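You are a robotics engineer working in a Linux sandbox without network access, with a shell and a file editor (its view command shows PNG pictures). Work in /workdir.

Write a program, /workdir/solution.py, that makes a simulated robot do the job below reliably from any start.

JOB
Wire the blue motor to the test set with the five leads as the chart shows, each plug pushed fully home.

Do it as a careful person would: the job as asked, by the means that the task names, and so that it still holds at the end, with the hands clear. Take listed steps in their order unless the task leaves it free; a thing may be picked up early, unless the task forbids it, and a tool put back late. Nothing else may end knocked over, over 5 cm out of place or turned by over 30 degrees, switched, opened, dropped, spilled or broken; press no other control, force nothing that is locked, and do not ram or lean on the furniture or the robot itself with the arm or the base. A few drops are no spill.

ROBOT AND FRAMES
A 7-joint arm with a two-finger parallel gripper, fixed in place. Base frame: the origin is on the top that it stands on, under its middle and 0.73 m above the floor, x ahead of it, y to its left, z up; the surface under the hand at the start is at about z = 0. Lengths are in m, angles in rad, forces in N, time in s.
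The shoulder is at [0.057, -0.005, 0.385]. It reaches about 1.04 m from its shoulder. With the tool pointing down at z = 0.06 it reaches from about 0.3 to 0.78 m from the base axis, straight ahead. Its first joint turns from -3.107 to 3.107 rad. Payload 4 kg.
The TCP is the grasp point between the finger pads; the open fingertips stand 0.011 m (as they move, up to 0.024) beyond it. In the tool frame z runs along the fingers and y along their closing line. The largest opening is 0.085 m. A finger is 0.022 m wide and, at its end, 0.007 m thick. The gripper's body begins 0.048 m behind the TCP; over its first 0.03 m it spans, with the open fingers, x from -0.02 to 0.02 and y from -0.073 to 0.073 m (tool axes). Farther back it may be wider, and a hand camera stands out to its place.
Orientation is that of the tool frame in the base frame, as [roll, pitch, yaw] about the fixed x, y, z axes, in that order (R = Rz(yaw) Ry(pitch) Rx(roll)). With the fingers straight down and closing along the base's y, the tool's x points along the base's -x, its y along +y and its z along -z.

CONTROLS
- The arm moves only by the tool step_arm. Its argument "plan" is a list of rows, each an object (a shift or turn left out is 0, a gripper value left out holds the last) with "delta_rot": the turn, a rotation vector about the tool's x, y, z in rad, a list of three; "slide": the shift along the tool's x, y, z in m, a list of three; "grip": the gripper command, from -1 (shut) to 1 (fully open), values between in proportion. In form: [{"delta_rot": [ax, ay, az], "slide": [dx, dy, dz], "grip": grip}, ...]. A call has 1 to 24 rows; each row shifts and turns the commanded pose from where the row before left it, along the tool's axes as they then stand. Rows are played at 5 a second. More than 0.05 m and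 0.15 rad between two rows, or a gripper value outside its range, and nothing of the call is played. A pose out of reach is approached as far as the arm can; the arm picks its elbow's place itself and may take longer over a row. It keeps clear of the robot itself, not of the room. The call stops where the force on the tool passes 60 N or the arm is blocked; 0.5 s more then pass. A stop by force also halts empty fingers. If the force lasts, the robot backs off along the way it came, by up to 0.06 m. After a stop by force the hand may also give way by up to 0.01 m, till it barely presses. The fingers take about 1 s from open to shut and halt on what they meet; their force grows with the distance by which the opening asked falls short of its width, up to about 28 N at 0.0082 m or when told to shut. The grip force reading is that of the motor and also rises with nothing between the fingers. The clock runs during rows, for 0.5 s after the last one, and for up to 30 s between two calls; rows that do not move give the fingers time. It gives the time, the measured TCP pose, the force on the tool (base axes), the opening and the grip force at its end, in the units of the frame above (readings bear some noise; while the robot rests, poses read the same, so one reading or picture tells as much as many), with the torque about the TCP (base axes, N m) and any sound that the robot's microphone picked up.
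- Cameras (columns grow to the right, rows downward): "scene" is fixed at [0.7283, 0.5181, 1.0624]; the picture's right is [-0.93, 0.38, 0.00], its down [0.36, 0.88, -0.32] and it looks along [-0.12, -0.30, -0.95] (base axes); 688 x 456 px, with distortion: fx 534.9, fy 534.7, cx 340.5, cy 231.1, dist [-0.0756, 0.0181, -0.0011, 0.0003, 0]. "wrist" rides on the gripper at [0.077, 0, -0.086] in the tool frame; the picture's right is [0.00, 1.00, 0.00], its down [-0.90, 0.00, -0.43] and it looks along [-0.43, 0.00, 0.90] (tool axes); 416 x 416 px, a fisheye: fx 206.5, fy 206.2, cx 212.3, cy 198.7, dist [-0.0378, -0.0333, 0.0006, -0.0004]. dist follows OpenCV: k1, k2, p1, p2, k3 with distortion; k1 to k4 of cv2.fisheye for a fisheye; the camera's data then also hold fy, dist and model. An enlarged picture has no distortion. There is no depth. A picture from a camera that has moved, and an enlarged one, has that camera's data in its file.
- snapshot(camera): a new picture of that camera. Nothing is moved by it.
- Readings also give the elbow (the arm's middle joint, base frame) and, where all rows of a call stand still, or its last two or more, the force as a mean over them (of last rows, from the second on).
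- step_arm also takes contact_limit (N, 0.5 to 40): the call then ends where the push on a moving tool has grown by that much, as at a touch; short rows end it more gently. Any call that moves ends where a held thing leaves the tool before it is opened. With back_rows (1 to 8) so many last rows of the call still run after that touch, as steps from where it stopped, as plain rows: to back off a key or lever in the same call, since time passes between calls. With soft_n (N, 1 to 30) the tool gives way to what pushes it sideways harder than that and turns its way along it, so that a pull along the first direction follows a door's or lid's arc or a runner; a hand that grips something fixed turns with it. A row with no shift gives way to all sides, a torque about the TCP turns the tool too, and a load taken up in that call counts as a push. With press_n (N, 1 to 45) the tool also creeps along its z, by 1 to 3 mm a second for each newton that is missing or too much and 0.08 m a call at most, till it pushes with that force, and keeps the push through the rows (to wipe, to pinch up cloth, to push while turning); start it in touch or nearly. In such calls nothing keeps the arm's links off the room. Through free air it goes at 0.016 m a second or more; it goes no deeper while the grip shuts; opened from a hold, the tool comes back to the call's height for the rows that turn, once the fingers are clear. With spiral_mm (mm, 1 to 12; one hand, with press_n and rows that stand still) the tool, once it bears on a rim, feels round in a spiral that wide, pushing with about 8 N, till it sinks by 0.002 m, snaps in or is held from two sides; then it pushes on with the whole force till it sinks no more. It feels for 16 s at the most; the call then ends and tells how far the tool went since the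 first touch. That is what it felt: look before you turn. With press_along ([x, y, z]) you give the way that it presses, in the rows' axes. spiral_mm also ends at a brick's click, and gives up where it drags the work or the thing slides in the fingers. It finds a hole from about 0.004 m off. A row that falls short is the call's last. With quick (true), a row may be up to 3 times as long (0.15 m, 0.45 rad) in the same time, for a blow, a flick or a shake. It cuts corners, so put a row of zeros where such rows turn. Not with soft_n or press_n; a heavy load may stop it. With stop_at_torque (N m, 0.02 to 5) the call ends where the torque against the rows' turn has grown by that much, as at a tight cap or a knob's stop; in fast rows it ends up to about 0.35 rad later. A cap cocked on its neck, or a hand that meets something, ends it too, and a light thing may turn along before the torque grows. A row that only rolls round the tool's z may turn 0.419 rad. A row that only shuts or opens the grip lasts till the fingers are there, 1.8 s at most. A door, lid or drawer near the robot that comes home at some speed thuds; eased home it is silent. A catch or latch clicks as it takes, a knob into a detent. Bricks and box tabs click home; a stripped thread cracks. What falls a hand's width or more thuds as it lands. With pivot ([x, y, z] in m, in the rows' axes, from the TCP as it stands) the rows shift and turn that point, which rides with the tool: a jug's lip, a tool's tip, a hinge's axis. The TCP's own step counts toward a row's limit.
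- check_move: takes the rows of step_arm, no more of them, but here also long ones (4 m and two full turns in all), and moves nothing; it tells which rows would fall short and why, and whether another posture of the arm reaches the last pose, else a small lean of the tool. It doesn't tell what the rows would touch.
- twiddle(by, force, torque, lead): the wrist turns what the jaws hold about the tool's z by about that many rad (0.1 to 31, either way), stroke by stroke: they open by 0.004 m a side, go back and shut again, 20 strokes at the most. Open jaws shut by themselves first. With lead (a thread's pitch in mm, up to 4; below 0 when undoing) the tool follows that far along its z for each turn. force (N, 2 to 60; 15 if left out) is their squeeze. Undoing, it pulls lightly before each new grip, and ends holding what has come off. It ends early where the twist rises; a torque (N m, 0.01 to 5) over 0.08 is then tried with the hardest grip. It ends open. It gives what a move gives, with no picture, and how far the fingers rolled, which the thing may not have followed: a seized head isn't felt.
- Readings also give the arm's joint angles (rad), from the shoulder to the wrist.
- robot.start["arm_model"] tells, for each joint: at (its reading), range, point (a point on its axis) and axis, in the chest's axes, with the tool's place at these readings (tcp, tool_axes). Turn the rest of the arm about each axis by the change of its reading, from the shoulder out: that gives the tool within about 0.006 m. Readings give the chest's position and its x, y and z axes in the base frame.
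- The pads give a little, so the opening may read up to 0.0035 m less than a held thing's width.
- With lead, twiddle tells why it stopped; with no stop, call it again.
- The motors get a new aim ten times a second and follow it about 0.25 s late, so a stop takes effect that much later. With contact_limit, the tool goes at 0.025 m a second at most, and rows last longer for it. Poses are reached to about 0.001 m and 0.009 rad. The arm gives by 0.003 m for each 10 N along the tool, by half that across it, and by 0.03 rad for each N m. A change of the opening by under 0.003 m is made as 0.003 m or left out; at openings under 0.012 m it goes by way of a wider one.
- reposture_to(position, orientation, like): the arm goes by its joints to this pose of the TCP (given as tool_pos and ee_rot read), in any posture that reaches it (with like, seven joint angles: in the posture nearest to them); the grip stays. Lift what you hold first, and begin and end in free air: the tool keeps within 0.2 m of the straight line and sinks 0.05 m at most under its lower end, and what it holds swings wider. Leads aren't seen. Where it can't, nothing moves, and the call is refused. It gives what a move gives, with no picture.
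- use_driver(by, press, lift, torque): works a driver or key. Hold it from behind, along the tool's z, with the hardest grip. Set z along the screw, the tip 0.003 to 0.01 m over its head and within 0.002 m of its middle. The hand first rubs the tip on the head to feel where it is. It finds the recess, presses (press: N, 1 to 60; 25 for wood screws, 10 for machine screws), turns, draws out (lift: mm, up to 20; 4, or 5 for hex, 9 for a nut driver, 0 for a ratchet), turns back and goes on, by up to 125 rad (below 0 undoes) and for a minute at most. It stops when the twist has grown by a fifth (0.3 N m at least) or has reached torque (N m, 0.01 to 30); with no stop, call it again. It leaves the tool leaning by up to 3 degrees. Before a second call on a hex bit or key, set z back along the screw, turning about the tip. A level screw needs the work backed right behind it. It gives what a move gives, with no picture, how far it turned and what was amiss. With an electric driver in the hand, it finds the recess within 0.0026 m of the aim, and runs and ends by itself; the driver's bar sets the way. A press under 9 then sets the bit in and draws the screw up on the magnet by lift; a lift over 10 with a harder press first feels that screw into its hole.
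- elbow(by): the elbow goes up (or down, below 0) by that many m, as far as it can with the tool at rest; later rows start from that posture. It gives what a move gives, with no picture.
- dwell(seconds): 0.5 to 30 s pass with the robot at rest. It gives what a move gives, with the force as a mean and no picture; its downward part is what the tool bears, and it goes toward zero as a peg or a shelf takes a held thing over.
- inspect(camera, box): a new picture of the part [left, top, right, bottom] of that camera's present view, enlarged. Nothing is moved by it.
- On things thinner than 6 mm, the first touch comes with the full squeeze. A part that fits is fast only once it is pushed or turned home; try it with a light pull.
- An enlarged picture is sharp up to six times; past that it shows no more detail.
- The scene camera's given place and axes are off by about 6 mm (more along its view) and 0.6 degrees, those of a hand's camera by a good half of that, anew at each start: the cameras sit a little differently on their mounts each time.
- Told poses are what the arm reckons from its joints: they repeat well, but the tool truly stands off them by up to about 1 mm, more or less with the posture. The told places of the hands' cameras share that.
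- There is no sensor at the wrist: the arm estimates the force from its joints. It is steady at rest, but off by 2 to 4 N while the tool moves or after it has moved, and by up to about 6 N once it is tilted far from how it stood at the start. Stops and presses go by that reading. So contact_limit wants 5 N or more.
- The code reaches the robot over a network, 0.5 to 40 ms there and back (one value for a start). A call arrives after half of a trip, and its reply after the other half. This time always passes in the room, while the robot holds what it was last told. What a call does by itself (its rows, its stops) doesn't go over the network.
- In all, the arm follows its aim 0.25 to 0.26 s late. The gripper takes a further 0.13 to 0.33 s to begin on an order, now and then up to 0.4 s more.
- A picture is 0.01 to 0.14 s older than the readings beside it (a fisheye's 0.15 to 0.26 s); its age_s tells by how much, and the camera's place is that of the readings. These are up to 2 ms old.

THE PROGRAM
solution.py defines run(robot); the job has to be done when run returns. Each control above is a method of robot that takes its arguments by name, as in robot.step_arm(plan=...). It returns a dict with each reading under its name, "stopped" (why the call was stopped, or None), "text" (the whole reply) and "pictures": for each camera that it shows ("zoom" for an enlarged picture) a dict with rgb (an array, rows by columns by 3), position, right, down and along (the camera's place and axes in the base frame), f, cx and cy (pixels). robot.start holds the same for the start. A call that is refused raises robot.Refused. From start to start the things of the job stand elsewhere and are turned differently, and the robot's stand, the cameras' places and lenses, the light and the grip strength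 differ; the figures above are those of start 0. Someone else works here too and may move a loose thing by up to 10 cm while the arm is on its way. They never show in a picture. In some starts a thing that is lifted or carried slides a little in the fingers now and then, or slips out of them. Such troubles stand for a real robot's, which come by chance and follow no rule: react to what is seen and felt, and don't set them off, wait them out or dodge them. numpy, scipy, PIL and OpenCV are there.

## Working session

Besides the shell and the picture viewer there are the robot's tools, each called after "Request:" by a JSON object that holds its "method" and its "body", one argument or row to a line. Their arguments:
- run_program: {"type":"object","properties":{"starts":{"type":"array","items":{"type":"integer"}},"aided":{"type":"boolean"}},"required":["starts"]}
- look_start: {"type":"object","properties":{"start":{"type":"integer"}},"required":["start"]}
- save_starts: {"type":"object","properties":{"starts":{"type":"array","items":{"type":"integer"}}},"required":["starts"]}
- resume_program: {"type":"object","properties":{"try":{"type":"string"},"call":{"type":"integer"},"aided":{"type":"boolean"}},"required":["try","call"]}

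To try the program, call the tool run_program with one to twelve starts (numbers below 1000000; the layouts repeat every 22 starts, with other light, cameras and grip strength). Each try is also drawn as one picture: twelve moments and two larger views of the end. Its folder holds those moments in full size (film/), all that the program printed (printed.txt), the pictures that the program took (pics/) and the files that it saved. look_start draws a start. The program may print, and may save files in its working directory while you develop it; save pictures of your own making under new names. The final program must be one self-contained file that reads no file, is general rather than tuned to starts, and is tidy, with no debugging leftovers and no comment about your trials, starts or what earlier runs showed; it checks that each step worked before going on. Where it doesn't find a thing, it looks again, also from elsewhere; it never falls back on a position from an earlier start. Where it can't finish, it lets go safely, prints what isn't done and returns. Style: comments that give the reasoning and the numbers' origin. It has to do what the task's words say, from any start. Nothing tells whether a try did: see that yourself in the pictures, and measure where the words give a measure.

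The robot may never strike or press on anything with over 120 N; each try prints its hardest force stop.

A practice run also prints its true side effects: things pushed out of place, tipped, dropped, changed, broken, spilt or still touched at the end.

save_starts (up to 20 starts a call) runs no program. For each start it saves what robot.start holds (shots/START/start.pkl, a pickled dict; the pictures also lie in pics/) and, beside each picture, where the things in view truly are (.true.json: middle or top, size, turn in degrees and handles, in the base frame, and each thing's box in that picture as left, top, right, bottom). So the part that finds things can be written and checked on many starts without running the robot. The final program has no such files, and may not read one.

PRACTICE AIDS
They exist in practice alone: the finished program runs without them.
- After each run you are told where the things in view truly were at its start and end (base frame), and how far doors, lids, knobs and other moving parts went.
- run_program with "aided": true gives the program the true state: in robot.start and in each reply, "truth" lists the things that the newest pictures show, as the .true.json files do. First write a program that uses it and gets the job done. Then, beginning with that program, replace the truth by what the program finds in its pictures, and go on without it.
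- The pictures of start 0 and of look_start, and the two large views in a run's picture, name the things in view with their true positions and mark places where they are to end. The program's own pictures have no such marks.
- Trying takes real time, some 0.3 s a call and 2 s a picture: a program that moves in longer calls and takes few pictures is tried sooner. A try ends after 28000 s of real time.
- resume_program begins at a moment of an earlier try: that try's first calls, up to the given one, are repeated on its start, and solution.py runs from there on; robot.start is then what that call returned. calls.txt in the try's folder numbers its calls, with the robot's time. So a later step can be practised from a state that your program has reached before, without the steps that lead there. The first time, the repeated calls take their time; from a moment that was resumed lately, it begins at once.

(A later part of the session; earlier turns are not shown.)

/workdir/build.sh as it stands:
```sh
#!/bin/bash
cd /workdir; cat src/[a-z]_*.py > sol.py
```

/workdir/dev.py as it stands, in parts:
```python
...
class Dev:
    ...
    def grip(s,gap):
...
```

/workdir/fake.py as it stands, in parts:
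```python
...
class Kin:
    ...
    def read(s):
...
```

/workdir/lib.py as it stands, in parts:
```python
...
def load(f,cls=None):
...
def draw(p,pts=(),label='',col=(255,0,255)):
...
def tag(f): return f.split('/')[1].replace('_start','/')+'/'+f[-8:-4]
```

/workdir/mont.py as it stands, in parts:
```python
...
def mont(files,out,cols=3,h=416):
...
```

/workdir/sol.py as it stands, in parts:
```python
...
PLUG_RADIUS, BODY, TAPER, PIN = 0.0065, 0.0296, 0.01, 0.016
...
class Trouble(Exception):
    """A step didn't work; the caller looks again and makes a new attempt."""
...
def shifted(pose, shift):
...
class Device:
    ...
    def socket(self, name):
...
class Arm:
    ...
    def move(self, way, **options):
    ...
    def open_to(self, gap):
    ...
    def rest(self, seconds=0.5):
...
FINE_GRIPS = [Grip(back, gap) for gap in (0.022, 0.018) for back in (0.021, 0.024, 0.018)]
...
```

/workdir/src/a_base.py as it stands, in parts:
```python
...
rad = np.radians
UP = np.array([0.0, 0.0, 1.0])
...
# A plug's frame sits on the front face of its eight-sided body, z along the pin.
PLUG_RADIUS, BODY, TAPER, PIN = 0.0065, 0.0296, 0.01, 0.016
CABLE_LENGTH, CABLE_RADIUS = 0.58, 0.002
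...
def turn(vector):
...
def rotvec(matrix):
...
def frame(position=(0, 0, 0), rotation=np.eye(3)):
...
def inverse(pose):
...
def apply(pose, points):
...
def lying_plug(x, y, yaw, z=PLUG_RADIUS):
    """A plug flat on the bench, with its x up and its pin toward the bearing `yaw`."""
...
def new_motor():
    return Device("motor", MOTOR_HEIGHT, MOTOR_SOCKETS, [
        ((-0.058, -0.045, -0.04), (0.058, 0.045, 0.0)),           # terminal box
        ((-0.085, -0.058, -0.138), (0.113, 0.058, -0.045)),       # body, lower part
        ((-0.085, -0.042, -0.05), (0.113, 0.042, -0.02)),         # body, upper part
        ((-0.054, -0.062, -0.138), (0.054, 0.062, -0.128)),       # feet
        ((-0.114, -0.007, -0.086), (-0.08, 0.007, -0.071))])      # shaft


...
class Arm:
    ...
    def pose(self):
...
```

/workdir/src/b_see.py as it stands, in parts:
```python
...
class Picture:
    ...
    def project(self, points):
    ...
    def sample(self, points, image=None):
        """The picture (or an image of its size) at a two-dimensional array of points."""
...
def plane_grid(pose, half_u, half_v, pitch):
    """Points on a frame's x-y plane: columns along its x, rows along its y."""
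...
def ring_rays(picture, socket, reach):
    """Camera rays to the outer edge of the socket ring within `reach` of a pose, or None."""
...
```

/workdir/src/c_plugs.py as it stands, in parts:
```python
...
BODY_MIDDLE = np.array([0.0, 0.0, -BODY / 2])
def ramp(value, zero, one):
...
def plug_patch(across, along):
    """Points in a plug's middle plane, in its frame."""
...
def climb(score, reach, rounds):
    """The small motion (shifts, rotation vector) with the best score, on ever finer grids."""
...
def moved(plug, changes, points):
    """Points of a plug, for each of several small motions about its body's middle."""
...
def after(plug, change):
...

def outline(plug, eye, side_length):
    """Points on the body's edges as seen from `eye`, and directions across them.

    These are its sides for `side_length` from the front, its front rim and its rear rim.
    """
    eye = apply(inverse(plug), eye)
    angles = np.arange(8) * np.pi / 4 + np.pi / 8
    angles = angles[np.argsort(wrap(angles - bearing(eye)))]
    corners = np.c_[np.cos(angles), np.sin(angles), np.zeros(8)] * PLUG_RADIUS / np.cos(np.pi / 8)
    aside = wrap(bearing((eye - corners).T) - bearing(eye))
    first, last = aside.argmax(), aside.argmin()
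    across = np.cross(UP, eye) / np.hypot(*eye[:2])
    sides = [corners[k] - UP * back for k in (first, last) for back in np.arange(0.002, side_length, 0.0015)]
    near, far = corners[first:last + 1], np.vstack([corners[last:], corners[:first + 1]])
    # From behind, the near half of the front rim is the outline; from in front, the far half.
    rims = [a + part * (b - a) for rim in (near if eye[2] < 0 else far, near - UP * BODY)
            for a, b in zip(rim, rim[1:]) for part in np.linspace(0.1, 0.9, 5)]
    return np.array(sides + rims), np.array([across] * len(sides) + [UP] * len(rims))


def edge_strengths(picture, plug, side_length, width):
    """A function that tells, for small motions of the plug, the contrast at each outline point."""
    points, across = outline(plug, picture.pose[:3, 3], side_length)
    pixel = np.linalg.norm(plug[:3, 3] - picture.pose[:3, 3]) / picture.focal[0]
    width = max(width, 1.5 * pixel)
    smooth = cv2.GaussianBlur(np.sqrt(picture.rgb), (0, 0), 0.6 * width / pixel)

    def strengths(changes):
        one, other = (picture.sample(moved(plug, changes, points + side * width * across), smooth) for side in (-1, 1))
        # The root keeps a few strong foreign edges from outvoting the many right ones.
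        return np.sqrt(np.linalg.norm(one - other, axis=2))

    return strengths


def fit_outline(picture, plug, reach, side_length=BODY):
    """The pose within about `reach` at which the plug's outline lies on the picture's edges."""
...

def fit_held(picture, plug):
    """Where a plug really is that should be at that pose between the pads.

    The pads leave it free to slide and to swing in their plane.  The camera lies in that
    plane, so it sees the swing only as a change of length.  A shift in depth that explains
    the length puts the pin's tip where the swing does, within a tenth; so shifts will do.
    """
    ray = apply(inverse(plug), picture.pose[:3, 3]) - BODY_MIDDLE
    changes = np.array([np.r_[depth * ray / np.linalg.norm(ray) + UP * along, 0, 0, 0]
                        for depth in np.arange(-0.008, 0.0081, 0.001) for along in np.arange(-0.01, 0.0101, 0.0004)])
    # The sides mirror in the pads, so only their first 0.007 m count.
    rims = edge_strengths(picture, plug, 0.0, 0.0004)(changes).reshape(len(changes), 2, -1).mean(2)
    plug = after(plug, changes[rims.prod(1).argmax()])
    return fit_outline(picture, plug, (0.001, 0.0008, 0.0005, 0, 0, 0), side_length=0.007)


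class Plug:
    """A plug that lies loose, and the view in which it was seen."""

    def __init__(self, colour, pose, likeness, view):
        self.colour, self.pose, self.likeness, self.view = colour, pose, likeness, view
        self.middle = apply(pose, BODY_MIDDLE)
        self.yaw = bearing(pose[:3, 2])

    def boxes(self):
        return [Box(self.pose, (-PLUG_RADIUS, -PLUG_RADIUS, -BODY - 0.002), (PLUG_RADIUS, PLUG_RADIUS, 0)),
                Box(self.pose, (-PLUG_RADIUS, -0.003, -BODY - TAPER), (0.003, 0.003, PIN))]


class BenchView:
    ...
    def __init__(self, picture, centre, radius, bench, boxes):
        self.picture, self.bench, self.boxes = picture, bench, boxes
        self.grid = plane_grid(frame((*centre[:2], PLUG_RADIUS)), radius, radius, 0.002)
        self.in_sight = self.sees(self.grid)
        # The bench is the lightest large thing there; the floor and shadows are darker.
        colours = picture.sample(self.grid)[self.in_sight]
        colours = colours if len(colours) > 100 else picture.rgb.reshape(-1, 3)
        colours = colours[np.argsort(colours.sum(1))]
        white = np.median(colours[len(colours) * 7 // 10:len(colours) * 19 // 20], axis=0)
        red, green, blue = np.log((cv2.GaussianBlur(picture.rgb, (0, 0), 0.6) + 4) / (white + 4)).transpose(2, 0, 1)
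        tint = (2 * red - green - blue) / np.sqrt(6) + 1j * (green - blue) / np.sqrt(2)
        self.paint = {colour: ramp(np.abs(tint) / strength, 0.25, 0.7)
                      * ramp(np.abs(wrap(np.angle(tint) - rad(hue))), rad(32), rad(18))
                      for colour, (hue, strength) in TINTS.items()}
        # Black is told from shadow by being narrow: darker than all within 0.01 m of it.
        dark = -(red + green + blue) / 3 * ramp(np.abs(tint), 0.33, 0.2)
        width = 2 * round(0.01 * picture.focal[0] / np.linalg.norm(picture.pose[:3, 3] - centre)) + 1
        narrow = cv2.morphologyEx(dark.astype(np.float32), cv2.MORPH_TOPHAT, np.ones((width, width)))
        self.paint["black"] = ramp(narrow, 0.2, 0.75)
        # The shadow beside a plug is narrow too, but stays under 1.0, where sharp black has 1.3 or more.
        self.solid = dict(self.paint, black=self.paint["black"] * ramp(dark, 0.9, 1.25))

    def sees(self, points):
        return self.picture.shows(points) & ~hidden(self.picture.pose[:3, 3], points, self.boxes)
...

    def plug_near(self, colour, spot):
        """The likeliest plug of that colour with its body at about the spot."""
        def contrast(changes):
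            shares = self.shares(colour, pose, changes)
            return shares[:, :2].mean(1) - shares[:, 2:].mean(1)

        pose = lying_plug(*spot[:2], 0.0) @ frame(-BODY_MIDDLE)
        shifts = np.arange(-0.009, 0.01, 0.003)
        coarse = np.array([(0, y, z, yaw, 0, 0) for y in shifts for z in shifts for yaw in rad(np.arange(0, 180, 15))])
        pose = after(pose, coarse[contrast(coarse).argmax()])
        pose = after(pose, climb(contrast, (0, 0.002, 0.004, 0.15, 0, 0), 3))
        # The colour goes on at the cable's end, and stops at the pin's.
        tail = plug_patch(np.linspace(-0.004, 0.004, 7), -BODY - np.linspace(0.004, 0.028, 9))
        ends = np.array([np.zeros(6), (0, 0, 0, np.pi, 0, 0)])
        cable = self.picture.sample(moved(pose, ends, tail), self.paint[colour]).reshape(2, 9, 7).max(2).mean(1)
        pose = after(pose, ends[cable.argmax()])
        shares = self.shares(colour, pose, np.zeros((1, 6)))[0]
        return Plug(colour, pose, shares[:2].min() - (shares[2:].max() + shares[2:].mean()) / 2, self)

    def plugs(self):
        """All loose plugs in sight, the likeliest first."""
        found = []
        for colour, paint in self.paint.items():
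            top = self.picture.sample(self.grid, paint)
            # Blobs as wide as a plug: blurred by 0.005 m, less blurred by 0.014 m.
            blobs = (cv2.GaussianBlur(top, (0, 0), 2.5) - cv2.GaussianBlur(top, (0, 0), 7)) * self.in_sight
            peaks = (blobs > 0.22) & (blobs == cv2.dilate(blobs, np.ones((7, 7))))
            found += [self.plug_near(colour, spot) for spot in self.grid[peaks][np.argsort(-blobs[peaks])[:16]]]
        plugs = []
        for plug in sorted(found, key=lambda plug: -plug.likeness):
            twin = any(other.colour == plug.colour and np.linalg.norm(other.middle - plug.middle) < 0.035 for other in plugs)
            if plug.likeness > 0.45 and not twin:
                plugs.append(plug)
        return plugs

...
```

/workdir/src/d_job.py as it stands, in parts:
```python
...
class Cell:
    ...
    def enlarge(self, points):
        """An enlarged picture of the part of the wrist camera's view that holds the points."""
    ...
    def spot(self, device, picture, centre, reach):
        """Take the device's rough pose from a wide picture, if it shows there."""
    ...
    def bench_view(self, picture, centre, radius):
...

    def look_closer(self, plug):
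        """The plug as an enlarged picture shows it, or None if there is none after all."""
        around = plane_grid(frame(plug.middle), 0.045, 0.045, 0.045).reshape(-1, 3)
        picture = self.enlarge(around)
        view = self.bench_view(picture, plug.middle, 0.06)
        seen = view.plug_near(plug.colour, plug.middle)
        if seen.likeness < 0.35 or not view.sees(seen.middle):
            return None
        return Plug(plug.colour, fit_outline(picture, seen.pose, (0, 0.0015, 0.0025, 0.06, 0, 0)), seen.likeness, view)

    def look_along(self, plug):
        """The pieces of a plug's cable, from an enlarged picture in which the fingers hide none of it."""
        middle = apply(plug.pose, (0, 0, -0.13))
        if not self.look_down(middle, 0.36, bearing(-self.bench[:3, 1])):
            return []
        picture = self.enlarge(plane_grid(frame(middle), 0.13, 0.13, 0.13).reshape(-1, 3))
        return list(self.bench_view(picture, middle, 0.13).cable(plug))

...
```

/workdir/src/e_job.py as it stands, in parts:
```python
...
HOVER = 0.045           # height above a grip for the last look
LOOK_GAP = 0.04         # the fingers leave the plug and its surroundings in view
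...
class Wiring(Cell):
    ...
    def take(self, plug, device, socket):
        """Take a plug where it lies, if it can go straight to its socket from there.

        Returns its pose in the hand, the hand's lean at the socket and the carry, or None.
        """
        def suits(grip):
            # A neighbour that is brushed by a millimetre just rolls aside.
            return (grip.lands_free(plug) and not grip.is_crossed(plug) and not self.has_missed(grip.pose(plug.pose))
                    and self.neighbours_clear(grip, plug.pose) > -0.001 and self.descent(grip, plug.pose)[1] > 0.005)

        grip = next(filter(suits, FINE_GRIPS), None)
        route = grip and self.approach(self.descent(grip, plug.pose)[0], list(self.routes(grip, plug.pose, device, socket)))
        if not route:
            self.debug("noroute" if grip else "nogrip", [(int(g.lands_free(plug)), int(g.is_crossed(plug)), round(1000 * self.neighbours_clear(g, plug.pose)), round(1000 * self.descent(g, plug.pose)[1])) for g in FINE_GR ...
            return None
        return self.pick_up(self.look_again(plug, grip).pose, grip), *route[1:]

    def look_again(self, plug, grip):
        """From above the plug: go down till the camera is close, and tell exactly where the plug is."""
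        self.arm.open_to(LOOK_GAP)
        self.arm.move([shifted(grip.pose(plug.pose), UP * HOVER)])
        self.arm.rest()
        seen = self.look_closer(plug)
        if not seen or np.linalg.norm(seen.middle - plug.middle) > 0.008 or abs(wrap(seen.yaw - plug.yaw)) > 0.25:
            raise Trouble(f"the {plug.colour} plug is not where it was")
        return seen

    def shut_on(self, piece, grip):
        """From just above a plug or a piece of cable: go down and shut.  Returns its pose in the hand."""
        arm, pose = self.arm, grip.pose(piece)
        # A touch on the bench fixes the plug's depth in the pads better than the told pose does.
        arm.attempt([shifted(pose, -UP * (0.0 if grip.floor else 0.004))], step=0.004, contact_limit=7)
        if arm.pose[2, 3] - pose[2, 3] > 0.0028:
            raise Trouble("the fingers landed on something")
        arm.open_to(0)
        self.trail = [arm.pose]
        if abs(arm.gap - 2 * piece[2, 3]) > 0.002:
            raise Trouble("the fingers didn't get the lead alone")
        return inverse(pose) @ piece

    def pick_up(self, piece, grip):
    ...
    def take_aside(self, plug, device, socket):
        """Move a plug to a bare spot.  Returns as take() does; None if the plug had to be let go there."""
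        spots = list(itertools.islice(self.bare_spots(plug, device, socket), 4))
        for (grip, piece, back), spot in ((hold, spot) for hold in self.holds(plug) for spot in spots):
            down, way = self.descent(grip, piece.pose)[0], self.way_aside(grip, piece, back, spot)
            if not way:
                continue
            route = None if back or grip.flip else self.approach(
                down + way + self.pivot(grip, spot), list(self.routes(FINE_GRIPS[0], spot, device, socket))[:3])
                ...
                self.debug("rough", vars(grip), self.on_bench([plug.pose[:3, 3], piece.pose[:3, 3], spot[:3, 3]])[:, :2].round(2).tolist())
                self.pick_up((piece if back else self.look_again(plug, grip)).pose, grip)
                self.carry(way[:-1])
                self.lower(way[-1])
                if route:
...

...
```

View /workdir/v/m.png

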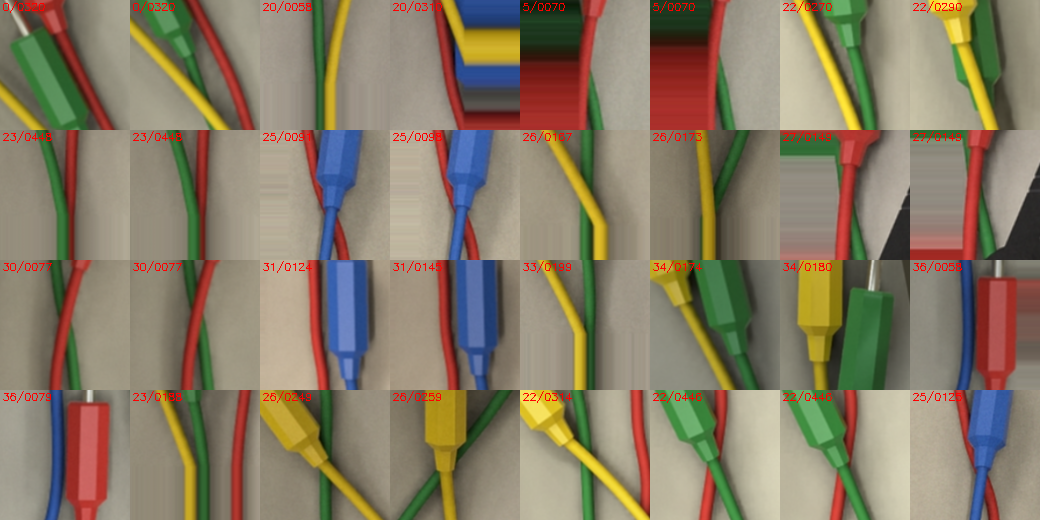

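```bash
cd /workdir; cp -r src src_ctx7; python - <<'E'
import re
p='src/c_plugs.py';s=open(p).read()
a=s.index('def fit_held');b=s.index('class Plug:')
s=s[:a]+'''# What shows of a held plug, as (radius, z, half the arc in degrees): the pin's tip, the lit
# middle and the whole of the body's front rim, its rear rim and the taper's two steps.
RIMS = [(0.0011, PIN, 50), (PLUG_RADIUS, 0.0, 13), (PLUG_RADIUS, 0.0, 55), (PLUG_RADIUS, -BODY, 50),
        (0.0038, -0.0327, 50), (0.0029, -0.0398, 50)]


def fit_held(picture, plug):
    """Where a plug really is that should be at that pose between the pads, and how well it fits.

    The pads leave it free to slide and to swing in their plane.  The camera lies in that
    plane, so it sees the swing only in the spacing of the rims.
    """
    arcs = [(radius, z, rad(np.linspace(-half, half, 8))) for radius, z, half in RIMS]
    edges = [np.c_[radius * np.cos(arc), radius * np.sin(arc), np.full(8, z)] for radius, z, arc in arcs]
    # The sides of the pin and of the body's front; farther back they mirror in the pads.
    edges += [np.c_[np.zeros(8), np.tile([-radius, radius], 4), np.linspace(*span, 8)]
              for radius, span in ((0.002, (0.005, 0.013)), (PLUG_RADIUS, (-0.006, -0.001)))]
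    across = np.repeat([UP] * len(RIMS) + [(0, 1, 0)] * 2, 8, axis=0)
    eye = apply(inverse(plug), picture.pose[:3, 3]) - BODY_MIDDLE
    tip, lever = plug @ frame(UP * PIN), PIN + 0.021        # from the tip to the grip point

    def shifts(changes):
        """The tip's shifts; x stands for the line of sight, which makes the unknowns independent."""
        return changes[:, :3] + changes[:, :1] * UP * eye[2] / eye[0]

    def score(changes, width, count=len(edges)):
        smooth = cv2.GaussianBlur(np.sqrt(picture.rgb), (0, 0), 0.6 * width * picture.focal[0] / np.linalg.norm(eye))
        sides = [(np.vstack(edges) - UP * PIN + side * width * across)[:8 * count] for side in (-1, 1)]
        one, other = (picture.sample(apply(tip, points @ turn(changes[:, 3:]).transpose(0, 2, 1) + shifts(changes)[:, None]),
                                     smooth) for points in sides)
        strengths = np.sqrt(np.linalg.norm(one - other, axis=2)).reshape(len(changes), count, 8).mean(2)
        # Logarithms ask for every edge at once.  Of equal fits, the least slide and swing win.
        slide, swing = changes[:, 0] - lever * changes[:, 4], changes[:, 4]
        return np.log(strengths + 0.3).sum(1) - 0.3 * (slide / 0.004) ** 2 - 0.3 * np.abs(swing) / rad(10)

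    trials = np.array([(slide + lever * swing, 0, along, 0, swing, 0) for slide in np.arange(-0.003, 0.0061, 0.001)
                       for along in np.arange(-0.018, 0.009, 0.0003) for swing in rad(np.arange(-21, 22, 1.5))])
    best = trials[score(trials, 0.0003, len(RIMS)).argmax()]
    best = best + climb(lambda changes: score(best + changes, 0.0003), (0.0008, 0.0015, 0.0002, 0, rad(2), 0), 2)
    best = best + climb(lambda changes: score(best + changes, 0.0002), (0.0006, 0.0003, 0.0002, 0, rad(1.5), 0), 3)
    return tip @ frame(shifts(best[None])[0], turn(best[3:])) @ frame(-UP * PIN), score(best[None], 0.0002)[0]


'''+s[b:]
# outline: whole sides only
s=s.replace('def outline(plug, eye, side_length):','def outline(plug, eye):').replace('''    """Points on the body's edges as seen from `eye`, and directions across them.

    These are its sides for `side_length` from the front, its front rim and its rear rim.
    """''','''    """Points on the body's sides and rims as seen from `eye`, and directions across them."""''').replace('np.arange(0.002, side_length, 0.0015)','np.arange(0.002, BODY, 0.0015)')
a=s.index('def edge_strengths');b=s.index('# What shows of a held plug')
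s=s[:a]+'''def fit_outline(picture, plug):
    """The pose of a lying plug, within 0.003 m of that one, at which its outline meets the picture's edges."""
    def score(changes):
        one, other = (picture.sample(moved(plug, changes, points + side * width * across), smooth) for side in (-1, 1))
        # The root keeps a few strong foreign edges from outvoting the many right ones.
        return np.sqrt(np.linalg.norm(one - other, axis=2)).sum(1)

    pixel = np.linalg.norm(plug[:3, 3] - picture.pose[:3, 3]) / picture.focal[0]
    for width, part in ((max(0.0008, 1.5 * pixel), 1.0), (max(0.0003, 1.5 * pixel), 0.3)):
        points, across = outline(plug, picture.pose[:3, 3])
        smooth = cv2.GaussianBlur(np.sqrt(picture.rgb), (0, 0), 0.6 * width / pixel)
        plug = after(plug, climb(score, part * np.array([0, 0.0015, 0.0025, 0.06, 0, 0]), 4))
    return plug


'''+s[b:]
open(p,'w').write(s)
p='src/a_base.py';s=open(p).read()
s=s.replace('0.0065, 0.0296, 0.01, 0.016','0.0065, 0.0296, 0.01, 0.017')
s=s.replace('''        ((-0.085, -0.058, -0.138), (0.113, 0.058, -0.045)),       # body, lower part
        ((-0.085, -0.042, -0.05), (0.113, 0.042, -0.02)),         # body, upper part
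''','''        ((-0.085, -0.058, -0.112), (0.113, 0.058, -0.045)),       # the round body: its waist,
        ((-0.085, -0.042, -0.138), (0.113, 0.042, -0.02)),        # its top and belly
''')
open(p,'w').write(s)
p='src/d_job.py';s=open(p).read()
s=s.replace('fit_outline(picture, seen.pose, (0, 0.0015, 0.0025, 0.06, 0, 0))','fit_outline(picture, seen.pose)')
open(p,'w').write(s)
E
./build.sh; cat > t.py <<'E'
from lib import *
H=pickle.load(open('v/held.pkl','rb'))
P=lying_plug(.5,0,0);meant=inverse(FINE_GRIPS[0].pose(P))@P;R=[];t=time.time()
for h in H[::2]:
    if h['over'] is None: continue
    p=load(h['f'])[1];nom=h['tool']@meant;pl,sc=fit_held(p,nom)
    rel=inverse(nom)@pl;loc=apply(inverse(nom),h['T']['centre'])*1000
    R.append(np.r_[apply(rel,(0,0,-.0105))*1000-loc,np.degrees(rotvec(rel[:3,:3])[1]),h['T'].get('tilt',0),sc])
R=np.array(R);g=R[:,4]<=1;print(len(R),time.time()-t,R[g].mean(0),R[g].std(0),np.sort(R[:,5])[:6]);print(R[R[:,4]>3][:,3:].round(1).tolist())
E
python t.py; python close_eval.py
```

```text
124 59.41173982620239 [ 0.3424  0.1582 -0.1058 -0.0698  0.593   6.0447] [0.4782 0.6367 0.3887 0.9325 0.4913 0.6235] [0.0227 0.5594 1.1425 1.3097 2.4685 3.4236]
[[4.3, 5.0, 5.3], [-2.4, 31.0, 1.3], [2.6, 4.0, 5.6], [6.7, 4.0, 6.4], [3.1, 4.0, 5.8], [3.4, 4.0, 5.4], [6.9, 7.0, 6.4], [3.2, 4.0, 5.6], [1.8, 4.0, 6.4], [-9.6, 12.0, 5.4], [2.6, 9.0, 3.4], [-11.9, 13.0, 4.6], [-8.6, 7.0, 0.0], [-5.1, 6.0, 4.5], [3.1, 65.0, 1.1], [-3.9, 6.0, 5.8], [-1.9, 6.0, 5.6], [-11.4, 12.0, 5.5], [3.9, 5.0, 5.9], [3.3, 7.0, 4.7], [-0.6, 44.0, 0.6], [19.4, 22.0, 2.5], [2.4, 4.0, 5.8]]
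021/30/0272 black True (array([ -0.5,  -1.2, -13.7]), np.float32(0.6)) 0.006
021/31/0160 black True None 0.007
021/31/0177 black True (array([  0.5,   0. , -18. ]), np.float32(0.41)) 0.007
021/31/0194 black True None 0.007
021/31/0826 blue False (array([ 0.5, -0.8, -9.2]), np.float32(0.76)) 0.007
188 [-0.0851  0.076   0.5247] [0.9157 0.6162 0.6956]
```

```bash
cd /workdir; python - <<'E'
p='src/c_plugs.py';s=open(p).read()
a=s.index('    def plug_near');b=s.index('    def plugs(self)')
s=s[:a]+'''    def plug_near(self, colour, spot, yaw=None):
        """The likeliest plug of that colour with its body at about the spot, and along the yaw if that is known."""
        def contrast(changes):
            shares = self.shares(colour, pose, changes)
            return shares[:, :2].mean(1) - shares[:, 2:].mean(1)

        pose = lying_plug(*spot[:2], yaw or 0.0) @ frame(-BODY_MIDDLE)
        shifts = np.linspace(-0.009, 0.009, 7) if yaw is None else np.linspace(-0.004, 0.004, 5)
        turns = rad(np.arange(0, 180, 15) if yaw is None else [-8, 0, 8])
        coarse = np.array([(0, y, z, angle, 0, 0) for y in shifts for z in shifts for angle in turns])
        pose = after(pose, coarse[contrast(coarse).argmax()])
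        pose = after(pose, climb(contrast, (0, 0.002, 0.004, 0.15, 0, 0) if yaw is None else (0, 0.001, 0.001, 0.06, 0, 0), 3))
        shares = self.shares(colour, pose, np.zeros((1, 6)))[0]
        return Plug(colour, pose, shares[:2].min() - (shares[2:].max() + shares[2:].mean()) / 2, self)

    def pin_first(self, colour, pose):
        """That pose of a plug's body or the reverse: the colour goes on in the taper and the cable, not in the pin."""
        ends = np.array([np.zeros(6), (0, 0, 0, np.pi, 0, 0)])
        taper = plug_patch((-0.001, 0.0, 0.001), -BODY - np.linspace(0.003, TAPER, 8))
        cable = plug_patch(np.linspace(-0.004, 0.004, 7), -BODY - np.linspace(TAPER, 0.028, 8))
        taper, cable = (self.picture.sample(moved(pose, ends, patch), self.paint[colour]).reshape(2, 8, -1)
                        for patch in (taper, cable))
        return after(pose, ends[(taper.mean(2) + 0.3 * cable.max(2)).mean(1).argmax()])

'''+s[b:]
open(p,'w').write(s)
p='src/d_job.py';s=open(p).read()
a=s.index('    def look_closer');b=s.index('    def look_along')
s=s[:a]+'''    def look_closer(self, plug, is_known=False):
        """The plug as an enlarged picture shows it, or None if there is none after all."""
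        around = plane_grid(frame(plug.middle), 0.045, 0.045, 0.045).reshape(-1, 3)
        picture = self.enlarge(around)
        view = self.bench_view(picture, plug.middle, 0.06)
        seen = view.plug_near(plug.colour, plug.middle, plug.yaw if is_known else None)
        if seen.likeness < (0.15 if is_known else 0.35) or not view.sees(seen.middle):
            return None
        pose = fit_outline(picture, seen.pose if is_known else view.pin_first(plug.colour, seen.pose))
        return Plug(plug.colour, pose, seen.likeness, view)

'''+s[b:]
open(p,'w').write(s)
E
./build.sh; cat > close_eval.py <<'E'
from lib import *
R=pickle.load(open('v/close.pkl','rb'));ims=[];E=[];prev=None;L=[]
for r in R:
    c,p,d=load(r['f']);c.enlarge=lambda pts:p;T=r['T']
    if r['again'] and prev: s=c.look_closer(prev,True);L.append(s.likeness if s else -1)
    else: prev=s=c.look_closer(Plug(r['col'],lying_plug(*T['centre'][:2],0)@frame(-BODY_MIDDLE),1,None))
    e=s and apply(inverse(s.pose),T['centre'])*1000+(0,0,10.5)
    if s is None or abs(e[2])>2.5 or abs(e[1])>2.5:
        print(tag(r['f']),r['col'],r['again'],e if s is None else (e.round(1),round(s.likeness,2)),T['centre'][2])
        ims.append(cv2.resize(draw(p,apply(s.pose,[(0,0,z) for z in np.linspace(-BODY,PIN,30)]) if s else (),tag(r['f'])),(300,300)))
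    else: E.append(e)
print(len(E),np.mean(E,0),np.std(E,0),np.sort(L)[:8]);ims and mont(ims,'v/m.png',6,240)
E
python close_eval.py
```

```text
018/22/0142 black True None 0.006
018/22/0218 yellow True None 0.006
018/22/0265 yellow True None 0.006
018/22/0408 green True None 0.006
018/22/0450 blue True None 0.006
018/22/0497 blue True None 0.006
018/22/0533 red True None 0.006
018/22/0558 red True None 0.006
018/22/0600 red True None 0.006
018/23/0083 black True None 0.006
018/23/0133 black True None 0.006
018/23/0206 yellow True None 0.006
018/23/0245 yellow True None 0.006
018/23/0283 green True None 0.006
018/23/0328 green True None 0.006
018/23/0368 blue True None 0.006
018/23/0408 blue True None 0.006
018/23/0454 red True None 0.006
018/23/0492 red True None 0.006
018/25/0094 black True None 0.006
018/25/0140 black True None 0.007
018/25/0192 yellow True None 0.006
018/25/0244 yellow True None 0.006
018/25/0291 green True None 0.006
018/25/0341 green True None 0.006
018/25/0417 blue True None 0.009
018/25/0586 red True None 0.006
018/25/0628 red True None 0.006
018/25/0662 red True None 0.006
018/26/0085 black True None 0.006
018/26/0132 black True None 0.006
018/26/0178 yellow True None 0.006
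018/26/0221 yellow True None 0.006
018/26/0245 yellow True None 0.006
018/26/0325 green True None 0.007
018/26/0372 green True None 0.006
018/26/0411 blue True None 0.006
018/26/0461 blue True None 0.006
018/26/0505 blue True None 0.006
018/26/0548 red True None 0.007
018/26/0599 red True None 0.006
018/27/0085 black True None 0.006
018/27/0139 black True None 0.006
018/27/0197 yellow True None 0.006
018/27/0245 yellow True None 0.007
018/27/0339 green True None 0.006
018/27/0394 blue True None 0.006
018/27/0439 blue True None 0.007
018/27/0491 red True None 0.006
018/27/0534 red True None 0.006
018/28/0087 black True None 0.006
018/28/0215 yellow True None 0.006
018/28/0261 yellow True None 0.006
018/28/0305 green True None 0.006
018/28/0355 green True None 0.006
018/28/0483 blue True None 0.006
018/28/0527 red True None 0.006
018/28/0574 red True None 0.006
018/34/0094 black True None 0.006
018/34/0152 black True None 0.007
018/34/0190 black True None 0.006
018/34/0224 black True None 0.006
018/34/0252 black True None 0.006
018/34/0273 black True None 0.007
018/34/0988 green True None 0.006
018/34/1030 blue True None 0.006
021/24/0097 black True None 0.006
021/24/0139 black True None 0.006
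021/24/0168 black True None 0.006
021/24/0206 yellow True None 0.006
021/24/0253 yellow True None 0.006
021/24/0296 green True None 0.006
021/24/0336 green True None 0.006
021/24/0428 blue True None 0.006
021/24/0473 red True None 0.006
021/24/0522 red True None 0.006
021/30/0094 black True None 0.006
021/30/0272 black True None 0.006
021/30/0293 black True None 0.006
021/30/0314 black True None 0.006
021/30/0414 yellow True None 0.006
021/30/0455 yellow True None 0.006
021/30/0499 green True None 0.006
021/30/0545 green True None 0.006
021/30/0595 blue True None 0.006
021/30/0638 blue True None 0.006
021/30/0681 blue True None 0.006
021/30/0739 red True None 0.006
021/31/0099 black True None 0.006
021/31/0160 black True None 0.007
021/31/0177 black True None 0.007
021/31/0194 black True None 0.007
021/31/0226 black True None 0.006
021/31/0284 black True None 0.009
021/31/0344 black True None 0.009
021/31/0382 black True None 0.009
021/31/0399 yellow True None 0.006
021/31/0443 yellow True None 0.006
021/31/0512 green False (array([ 4.5, -0.4,  2.7]), np.float32(1.0)) 0.011
021/31/0562 green True None 0.007
021/31/0621 green True None 0.006
021/31/0677 blue True None 0.006
021/31/0980 blue True (array([1.5, 0.2, 3. ]), np.float32(1.0)) 0.008
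021/31/1035 blue True None 0.007
021/31/1074 blue True None 0.008
021/33/0094 black True None 0.006
021/33/0163 black True None 0.006
021/33/0192 black True None 0.006
021/33/0239 yellow True None 0.006
021/33/0287 yellow True None 0.007
021/33/0331 green True None 0.006
021/33/0376 green True None 0.006
021/33/0469 blue True None 0.006
021/33/0609 red True None 0.006
021/33/0693 red True None 0.007
021/33/0769 red True None 0.006
021/34/0096 black True None 0.006
021/34/0151 black True None 0.007
021/34/0190 black True None 0.006
021/34/0218 black True None 0.006
021/34/0260 yellow True None 0.006
021/34/0303 yellow True None 0.007
021/34/0349 green True None 0.006
021/34/0394 green True None 0.006
021/34/0439 blue True None 0.006
021/34/0487 blue True None 0.006
021/34/0536 blue True None 0.007
021/34/0580 red True None 0.006
021/34/0623 red True None 0.006
021/36/0094 black True None 0.006
021/36/0124 black True None 0.006
021/36/0169 black True None 0.006
021/36/0206 black True None 0.007
021/36/0256 yellow True None 0.006
021/36/0302 yellow True None 0.006
021/36/0348 green True None 0.006
021/36/0403 green True None 0.006
021/36/0491 blue True None 0.007
021/36/0548 red True None 0.006
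021/36/0596 red True None 0.006
021/38/0094 black True None 0.006
021/38/0144 black True None 0.006
021/38/0174 black True None 0.007
021/38/0224 yellow True None 0.006
021/38/0275 yellow True None 0.007
021/38/0313 yellow True None 0.009
021/38/0394 yellow True None 0.01
021/38/0454 yellow True None 0.007
021/38/0497 yellow True None 0.007
021/38/0543 green True None 0.006
021/38/0588 green True None 0.006
021/38/0686 blue True None 0.006
021/38/0735 red True None 0.006
021/38/0782 red True None 0.006
39 [0.2949 0.2244 0.7639] [1.1587 0.5638 0.9008] [-1. -1. -1. -1. -1. -1. -1. -1.]
```

```bash
cd /workdir; cat > close_eval.py <<'E'
from lib import *
R=pickle.load(open('v/close.pkl','rb'));ims=[];E={0:[],1:[]};L=[];bad=0
def look(f,plug,known):
    c,p,d=load(f);c.enlarge=lambda pts:p;return p,c.look_closer(plug,known)
for r in R:
    T=r['T'];f=r['f'];steps=[(f,0)]
    if r['again']:
        fs=[g for g in sorted(glob.glob(f[:-8]+'*.pkl')) if g<f][::-1]
        steps=[(next(g for g in fs if 'find_plug/look_closer' in pickle.load(open(g,'rb'))['who']),0),(f,1)]
    s=Plug(r['col'],lying_plug(*T['centre'][:2],0)@frame(-BODY_MIDDLE),1,None)
    for f,k in steps:
        p,s=look(f,s,k)
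        e=s and apply(inverse(s.pose),T['centre'])*1000+(0,0,10.5)
        if s and k: L.append(s.likeness)
        if s is None or abs(e[2])>3.5 or abs(e[1])>3:
            bad+=1
            if bad<=12:
                print(tag(f),r['col'],k,e if s is None else (e.round(1),round(float(s.likeness),2)),T['centre'][2])
                ims.append(cv2.resize(draw(p,apply(s.pose,[(0,0,z) for z in np.linspace(-BODY,PIN,30)]) if s else (),tag(f)),(300,300)))
            break
        E[k].append(e)
print(bad,[(len(e),np.mean(e,0).round(2),np.std(e,0).round(2)) for e in E.values()],np.sort(L)[:8]);ims and mont(ims,'v/m.png',6,200)
E
python close_eval.py
```

```text
021/31/0160 black 1 None 0.007
021/31/0177 black 1 None 0.007
021/31/0194 black 1 None 0.007
021/31/1024 blue 0 (array([ 0.5, -0.8, -9.1]), 0.83) 0.007
4 [(192, array([-0.08,  0.13,  0.71]), array([0.91, 0.77, 0.84])), (168, array([-0.17,  0.09,  0.46]), array([0.79, 0.52, 0.64]))] [0.1557 0.2778 0.4058 0.4351 0.447  0.4515 0.5357 0.5842]
```

View /workdir/v/m.png

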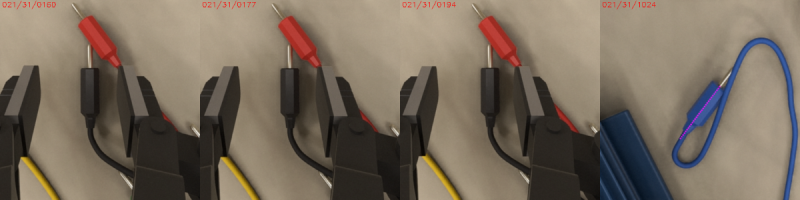

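```bash
cd /workdir; python - <<'E'
p='src/c_plugs.py';s=open(p).read()
s=s.replace("plug_patch((-0.001, 0.0, 0.001), -BODY - np.linspace(0.003, TAPER, 8))","plug_patch((-0.0018, 0.0, 0.0018), -BODY - np.linspace(0.002, 0.008, 8))").replace("(taper.mean(2) + 0.3 * cable.max(2))","(taper.min(2) + 0.3 * cable.max(2))")
open(p,'w').write(s)
p='src/d_job.py';s=open(p).read()
s=s.replace("if seen.likeness < (0.15 if is_known else 0.35) or not view.sees(seen.middle):","if seen.likeness < 0.1 or not is_known and (seen.likeness < 0.35 or not view.sees(seen.middle)):")
open(p,'w').write(s)
E
./build.sh; python close_eval.py; for r in runs/018_* runs/021_*; do grep -h "^DBG rough\|^DBG rake" $r/log.txt | awk -v r=$r '{ if ($2=="rake") k++; else if ($4=="0.013,") c++; else b++ } END {printf "%s b%d c%d r%d; ", substr(r,15), b, c, k}'; done
```

```text
018/27/0523 red 0 (array([-0.5,  0. , -8. ]), 1.0) 0.006
021/31/0160 black 1 None 0.007
021/31/0177 black 1 None 0.007
021/31/0194 black 1 None 0.007
021/31/0271 black 0 (array([ 2.5,  1.2, -9. ]), 0.89) 0.009
021/31/1024 blue 0 (array([ 0.5, -0.8, -9.1]), 0.83) 0.007
6 [(190, array([-0.09,  0.14,  0.72]), array([0.89, 0.76, 0.84])), (166, array([-0.18,  0.1 ,  0.47]), array([0.77, 0.52, 0.64]))] [0.1557 0.2778 0.4058 0.4351 0.447  0.4515 0.5842 0.5866]
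22 b1 c2 r0; 23 b2 c1 r0; 25 b1 c2 r0; 26 b3 c1 r0; 27 b3 c0 r0; 28 b1 c1 r1; 29 b0 c0 r0; 32 b0 c0 r0; 34 b4 c2 r0; 35 b0 c0 r0; 37 b0 c0 r0; 54 b0 c0 r0; 24 b3 c0 r0; 29 b0 c0 r0; 30 b9 c0 r0; 31 b14 c3 r0; 33 b3 c1 r0; 34 b4 c0 r0; 35 b0 c0 r0; 36 b3 c0 r0; 37 b0 c0 r0; 38 b6 c0 r0; 54 b0 c0 r0; 57 b0 c0 r0; 
```

```bash
cd /workdir; cat > t.py <<'E'
from lib import *
R=pickle.load(open('v/close.pkl','rb'));F=[];ims=[];done=set()
for r in R:
    T=r['T'];f=r['f']
    if '31/rec/0160' in f:
        c,p,d=load(f);v=c.bench_view(p,np.array(T['centre']),.06);ims+=[draw(p),np.dstack([v.paint['black']*255]*3).astype(np.uint8)]
    if r['again']:
        fs=[g for g in sorted(glob.glob(f[:-8]+'*.pkl')) if g<f][::-1]
        f=next(g for g in fs if 'find_plug/look_closer' in pickle.load(open(g,'rb'))['who'])
    if f in done: continue
    done.add(f)
    c,p,d=load(f);v=c.bench_view(p,np.array(T['centre']),.06);s=v.plug_near(r['col'],np.array(T['centre']))
    pose=fit_outline(p,s.pose)
    if apply(inverse(pose),T['centre'])[2]<-BODY/2: pose=after(pose,np.array((0,0,0,np.pi,0,0)))
    ends=np.array([np.zeros(6),(0,0,0,np.pi,0,0)]);S=lambda ys,zs:p.sample(moved(pose,ends,plug_patch(ys,-BODY-np.array(zs))),v.paint[r['col']]).reshape(2,len(zs),-1)
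    z=np.linspace(.003,.01,8)
    ft=[S((-.001,0,.001),z).mean((1,2)),S((-.0015,0,.0015),z).min(2).mean(1),S((-.001,0,.001),np.linspace(.003,.014,12)).min(2).mean(1),S(np.linspace(-.004,.004,7),np.linspace(.01,.028,8)).max(2).mean(1),S(np.linspace(-.008,.008,13),np.linspace(.004,.024,8)).max(2).mean(1)]
    F.append((tag(f),r['col'],[x[0]-x[1] for x in ft]))
M=np.array([x[2] for x in F]);np.set_printoptions(precision=2)
for k in range(M.shape[1]): print(k,np.sort(M[:,k])[:7])
for w in ([1,0,0,.3,0],[0,0,1,.3,0],[0,0,1,0,.3],[0,0,1,.5,0]): m=M@w;print(w,[(F[i][0][4:],F[i][1],round(float(m[i]),2)) for i in np.argsort(m)[:4]])
mont(ims,'v/m.png',2,260)
E
python t.py
```

```text
0 [-0.    0.06  0.19  0.2   0.21  0.23  0.24]
1 [0.18 0.19 0.22 0.23 0.28 0.34 0.38]
2 [0.21 0.36 0.45 0.46 0.5  0.5  0.51]
3 [0.   0.27 0.36 0.38 0.46 0.48 0.51]
4 [0.   0.   0.   0.12 0.16 0.25 0.33]
[1, 0, 0, 0.3, 0] [('34/0207', 'black', 0.22), ('34/0241', 'black', 0.28), ('34/0265', 'black', 0.38), ('31/1024', 'blue', 0.42)]
[0, 0, 1, 0.3, 0] [('31/1024', 'blue', 0.21), ('34/0207', 'black', 0.58), ('34/0241', 'black', 0.67), ('23/0075', 'black', 0.71)]
[0, 0, 1, 0, 0.3] [('31/1024', 'blue', 0.21), ('34/0207', 'black', 0.53), ('34/0241', 'black', 0.6), ('23/0075', 'black', 0.67)]
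[0, 0, 1, 0.5, 0] [('31/1024', 'blue', 0.21), ('34/0207', 'black', 0.73), ('34/0241', 'black', 0.81), ('31/0152', 'black', 0.86)]
```

View /workdir/v/m.png

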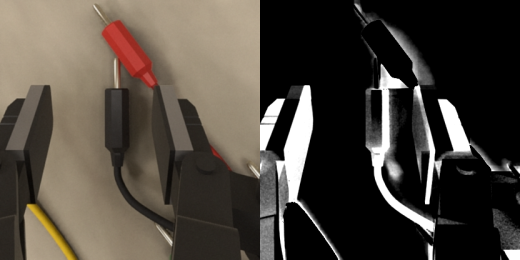

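```bash
cd /workdir; python - <<'E'
p='src/c_plugs.py';s=open(p).read()
a=s.index('    def plug_near');b=s.index('    def plugs(self)')
s=s[:a]+'''    def plug_near(self, colour, spot):
        """The likeliest plug of that colour with its body at about the spot; its ends may be mixed up."""
        def contrast(changes):
            shares = self.shares(colour, pose, changes)
            return shares[:, :2].mean(1) - shares[:, 2:].mean(1)

        pose = lying_plug(*spot[:2], 0.0) @ frame(-BODY_MIDDLE)
        shifts = np.arange(-0.009, 0.01, 0.003)
        coarse = np.array([(0, y, z, yaw, 0, 0) for y in shifts for z in shifts for yaw in rad(np.arange(0, 180, 15))])
        pose = after(pose, coarse[contrast(coarse).argmax()])
        pose = after(pose, climb(contrast, (0, 0.002, 0.004, 0.15, 0, 0), 3))
        shares = self.shares(colour, pose, np.zeros((1, 6)))[0]
        return Plug(colour, self.pin_first(colour, pose), shares[:2].min() - (shares[2:].max() + shares[2:].mean()) / 2, self)

    def pin_first(self, colour, pose):
        """That pose of a plug's body or the reverse: the colour goes on in the taper and the cable, not in the pin."""
        ends = np.array([np.zeros(6), (0, 0, 0, np.pi, 0, 0)])
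        taper = plug_patch((-0.001, 0.0, 0.001), -BODY - np.linspace(0.003, 0.014, 10))
        cable = plug_patch(np.linspace(-0.004, 0.004, 7), -BODY - np.linspace(TAPER, 0.028, 10))
        taper, cable = (self.picture.sample(moved(pose, ends, patch), self.paint[colour]).reshape(2, 10, -1)
                        for patch in (taper, cable))
        return after(pose, ends[(taper.min(2) + 0.3 * cable.max(2)).mean(1).argmax()])

    def shows_body(self, colour, pose):
        """Whether a plug's body at that pose has its colour; black counts even where it merges with shadow."""
        body = apply(pose, plug_patch((-0.004, 0.0, 0.004), np.linspace(-BODY + 0.002, -0.002, 10)))
        return self.picture.sample(body[None], self.dark if colour == "black" else self.paint[colour]).mean() > 0.65

'''+s[b:]
s=s.replace('''        self.solid = dict(self.paint, black=self.paint["black"] * ramp(dark, 0.9, 1.25))
''','''        self.solid = dict(self.paint, black=self.paint["black"] * ramp(dark, 0.9, 1.25))
        self.dark = ramp(dark, 0.5, 1.0)
''').replace('"""The likeliest plug of that colour with its body at about the spot; its ends may be mixed up."""','"""The likeliest plug of that colour with its body at about the spot."""')
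open(p,'w').write(s)
p='src/d_job.py';s=open(p).read()
a=s.index('    def look_closer');b=s.index('    def look_along')
s=s[:a]+'''    def close_view(self, plug):
        around = plane_grid(frame(plug.middle), 0.045, 0.045, 0.045).reshape(-1, 3)
        return self.bench_view(self.enlarge(around), plug.middle, 0.06)

    def look_closer(self, plug):
        """The plug as an enlarged picture shows it, or None if there is none after all."""
        view = self.close_view(plug)
        seen = view.plug_near(plug.colour, plug.middle)
        if seen.likeness < 0.35 or not view.sees(seen.middle):
            return None
        pose = view.pin_first(plug.colour, fit_outline(view.picture, seen.pose))
        return Plug(plug.colour, fit_outline(view.picture, pose), seen.likeness, view)

'''+s[b:]
open(p,'w').write(s)
p='src/e_job.py';s=open(p).read()
a=s.index('    def look_again');b=s.index('    def shut_on')
s=s[:a]+'''    def look_again(self, plug, grip):
        """From above the plug: go down till the camera is close, and return the plug's exact pose."""
        self.arm.open_to(LOOK_GAP)
        self.arm.move([shifted(grip.pose(plug.pose), UP * HOVER)])
        self.arm.rest()
        view = self.close_view(plug)
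        pose = fit_outline(view.picture, plug.pose)
        if not view.shows_body(plug.colour, pose):
            raise Trouble(f"the {plug.colour} plug is not where it was")
        return pose

'''+s[b:]
s=s.replace("self.pick_up(self.look_again(plug, grip).pose, grip)","self.pick_up(self.look_again(plug, grip), grip)").replace("self.pick_up((piece if back else self.look_again(plug, grip)).pose, grip)","self.pick_up(piece.pose if back else self.look_again(plug, grip), grip)")
open(p,'w').write(s)
p='close_eval.py';s=open(p).read()
s=s.replace("return p,c.look_closer(plug,known)","""
    if not known: return p,c.look_closer(plug)
    v=c.close_view(plug);pose=fit_outline(p,plug.pose)
    return p,Plug(plug.colour,pose,1,v) if v.shows_body(plug.colour,pose) else None""").replace("lambda pts:p;\n","lambda pts:p\n")
open(p,'w').write(s)
E
./build.sh; python close_eval.py
```

```text
0 [(193, array([-0.08,  0.13,  0.71]), array([0.91, 0.77, 0.84])), (172, array([-0.15,  0.12,  0.45]), array([0.79, 0.53, 0.6 ]))] [1 1 1 1 1 1 1 1]
```

```bash
cd /workdir; cat > t.py <<'E'
from lib import *
import collections
out=collections.defaultdict(list);ims=[]
for run in sorted(glob.glob('runs/018_*')+glob.glob('runs/021_*')):
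    k=0
    for f in sorted(glob.glob(run+'/rec/*.pkl')):
        who=pickle.load(open(f,'rb'))['who']
        if 'last_look' not in who: continue
        c,p,d=load(f);dev=min(c.devices,key=lambda x:np.linalg.norm(p.project(x.pose[:3,3])-p.rgb.shape[0]/2))
        view=k%3;k+=1
        for n in dev.sockets:
            r=ring_rays(p,dev.socket(n),.003);out[dev.name,view,n in dev.wired].append(0 if r is None else len(r))
        if '021_start24' in f: ims.append(draw(p,(),str(view)))
for k in sorted(out): print(k,sorted(out[k])[::-1][:10])
mont(ims,'v/m.png',6,200)
H=pickle.load(open('v/held.pkl','rb'))
P=lying_plug(.5,0,0);meant=inverse(FINE_GRIPS[0].pose(P))@P;R=[]
for h in H:
    if h['over'] is not None: continue
    p=load(h['f'])[1];nom=h['tool']@meant;pl,sc=fit_held(p,nom)
    rel=inverse(nom)@pl;loc=apply(inverse(nom),h['T']['centre'])*1000
    R.append(np.r_[(apply(rel,(0,0,-.0105))*1000-loc)[2],rel[2,3]*1000,sc])
R=np.array(R);print(len(R),R[np.argsort(R[:,2])[:6]].round(1).tolist(),R[np.abs(R[:,0])>1.5].round(1).tolist())
E
python t.py
```

```text
('motor', 0, False) [0]
('motor', 0, True) [34, 33, 33, 33, 33, 33, 33, 33, 33, 33]
('motor', 1, False) [0]
('motor', 1, True) [35, 34, 34, 34, 34, 33, 33, 33, 33, 33]
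('motor', 2, False) [0]
('motor', 2, True) [34, 34, 34, 33, 33, 33, 33, 33, 33, 33]
('test set', 0, False) [48]
('test set', 0, True) [39, 36, 36, 35, 35, 35, 35, 35, 35, 35]
('test set', 1, False) [48]
('test set', 1, True) [39, 35, 35, 35, 35, 34, 34, 34, 34, 34]
('test set', 2, False) [48]
('test set', 2, True) [36, 36, 35, 35, 35, 35, 35, 35, 35, 35]
47 [[-2.2, 8.8, -2.5], [-1.3, 10.4, -1.6], [-0.3, 11.4, -0.1], [-0.1, 2.8, 1.2], [-0.3, 6.8, 1.9], [0.2, 8.4, 2.4]] [[-2.2, 8.8, -2.5]]
```

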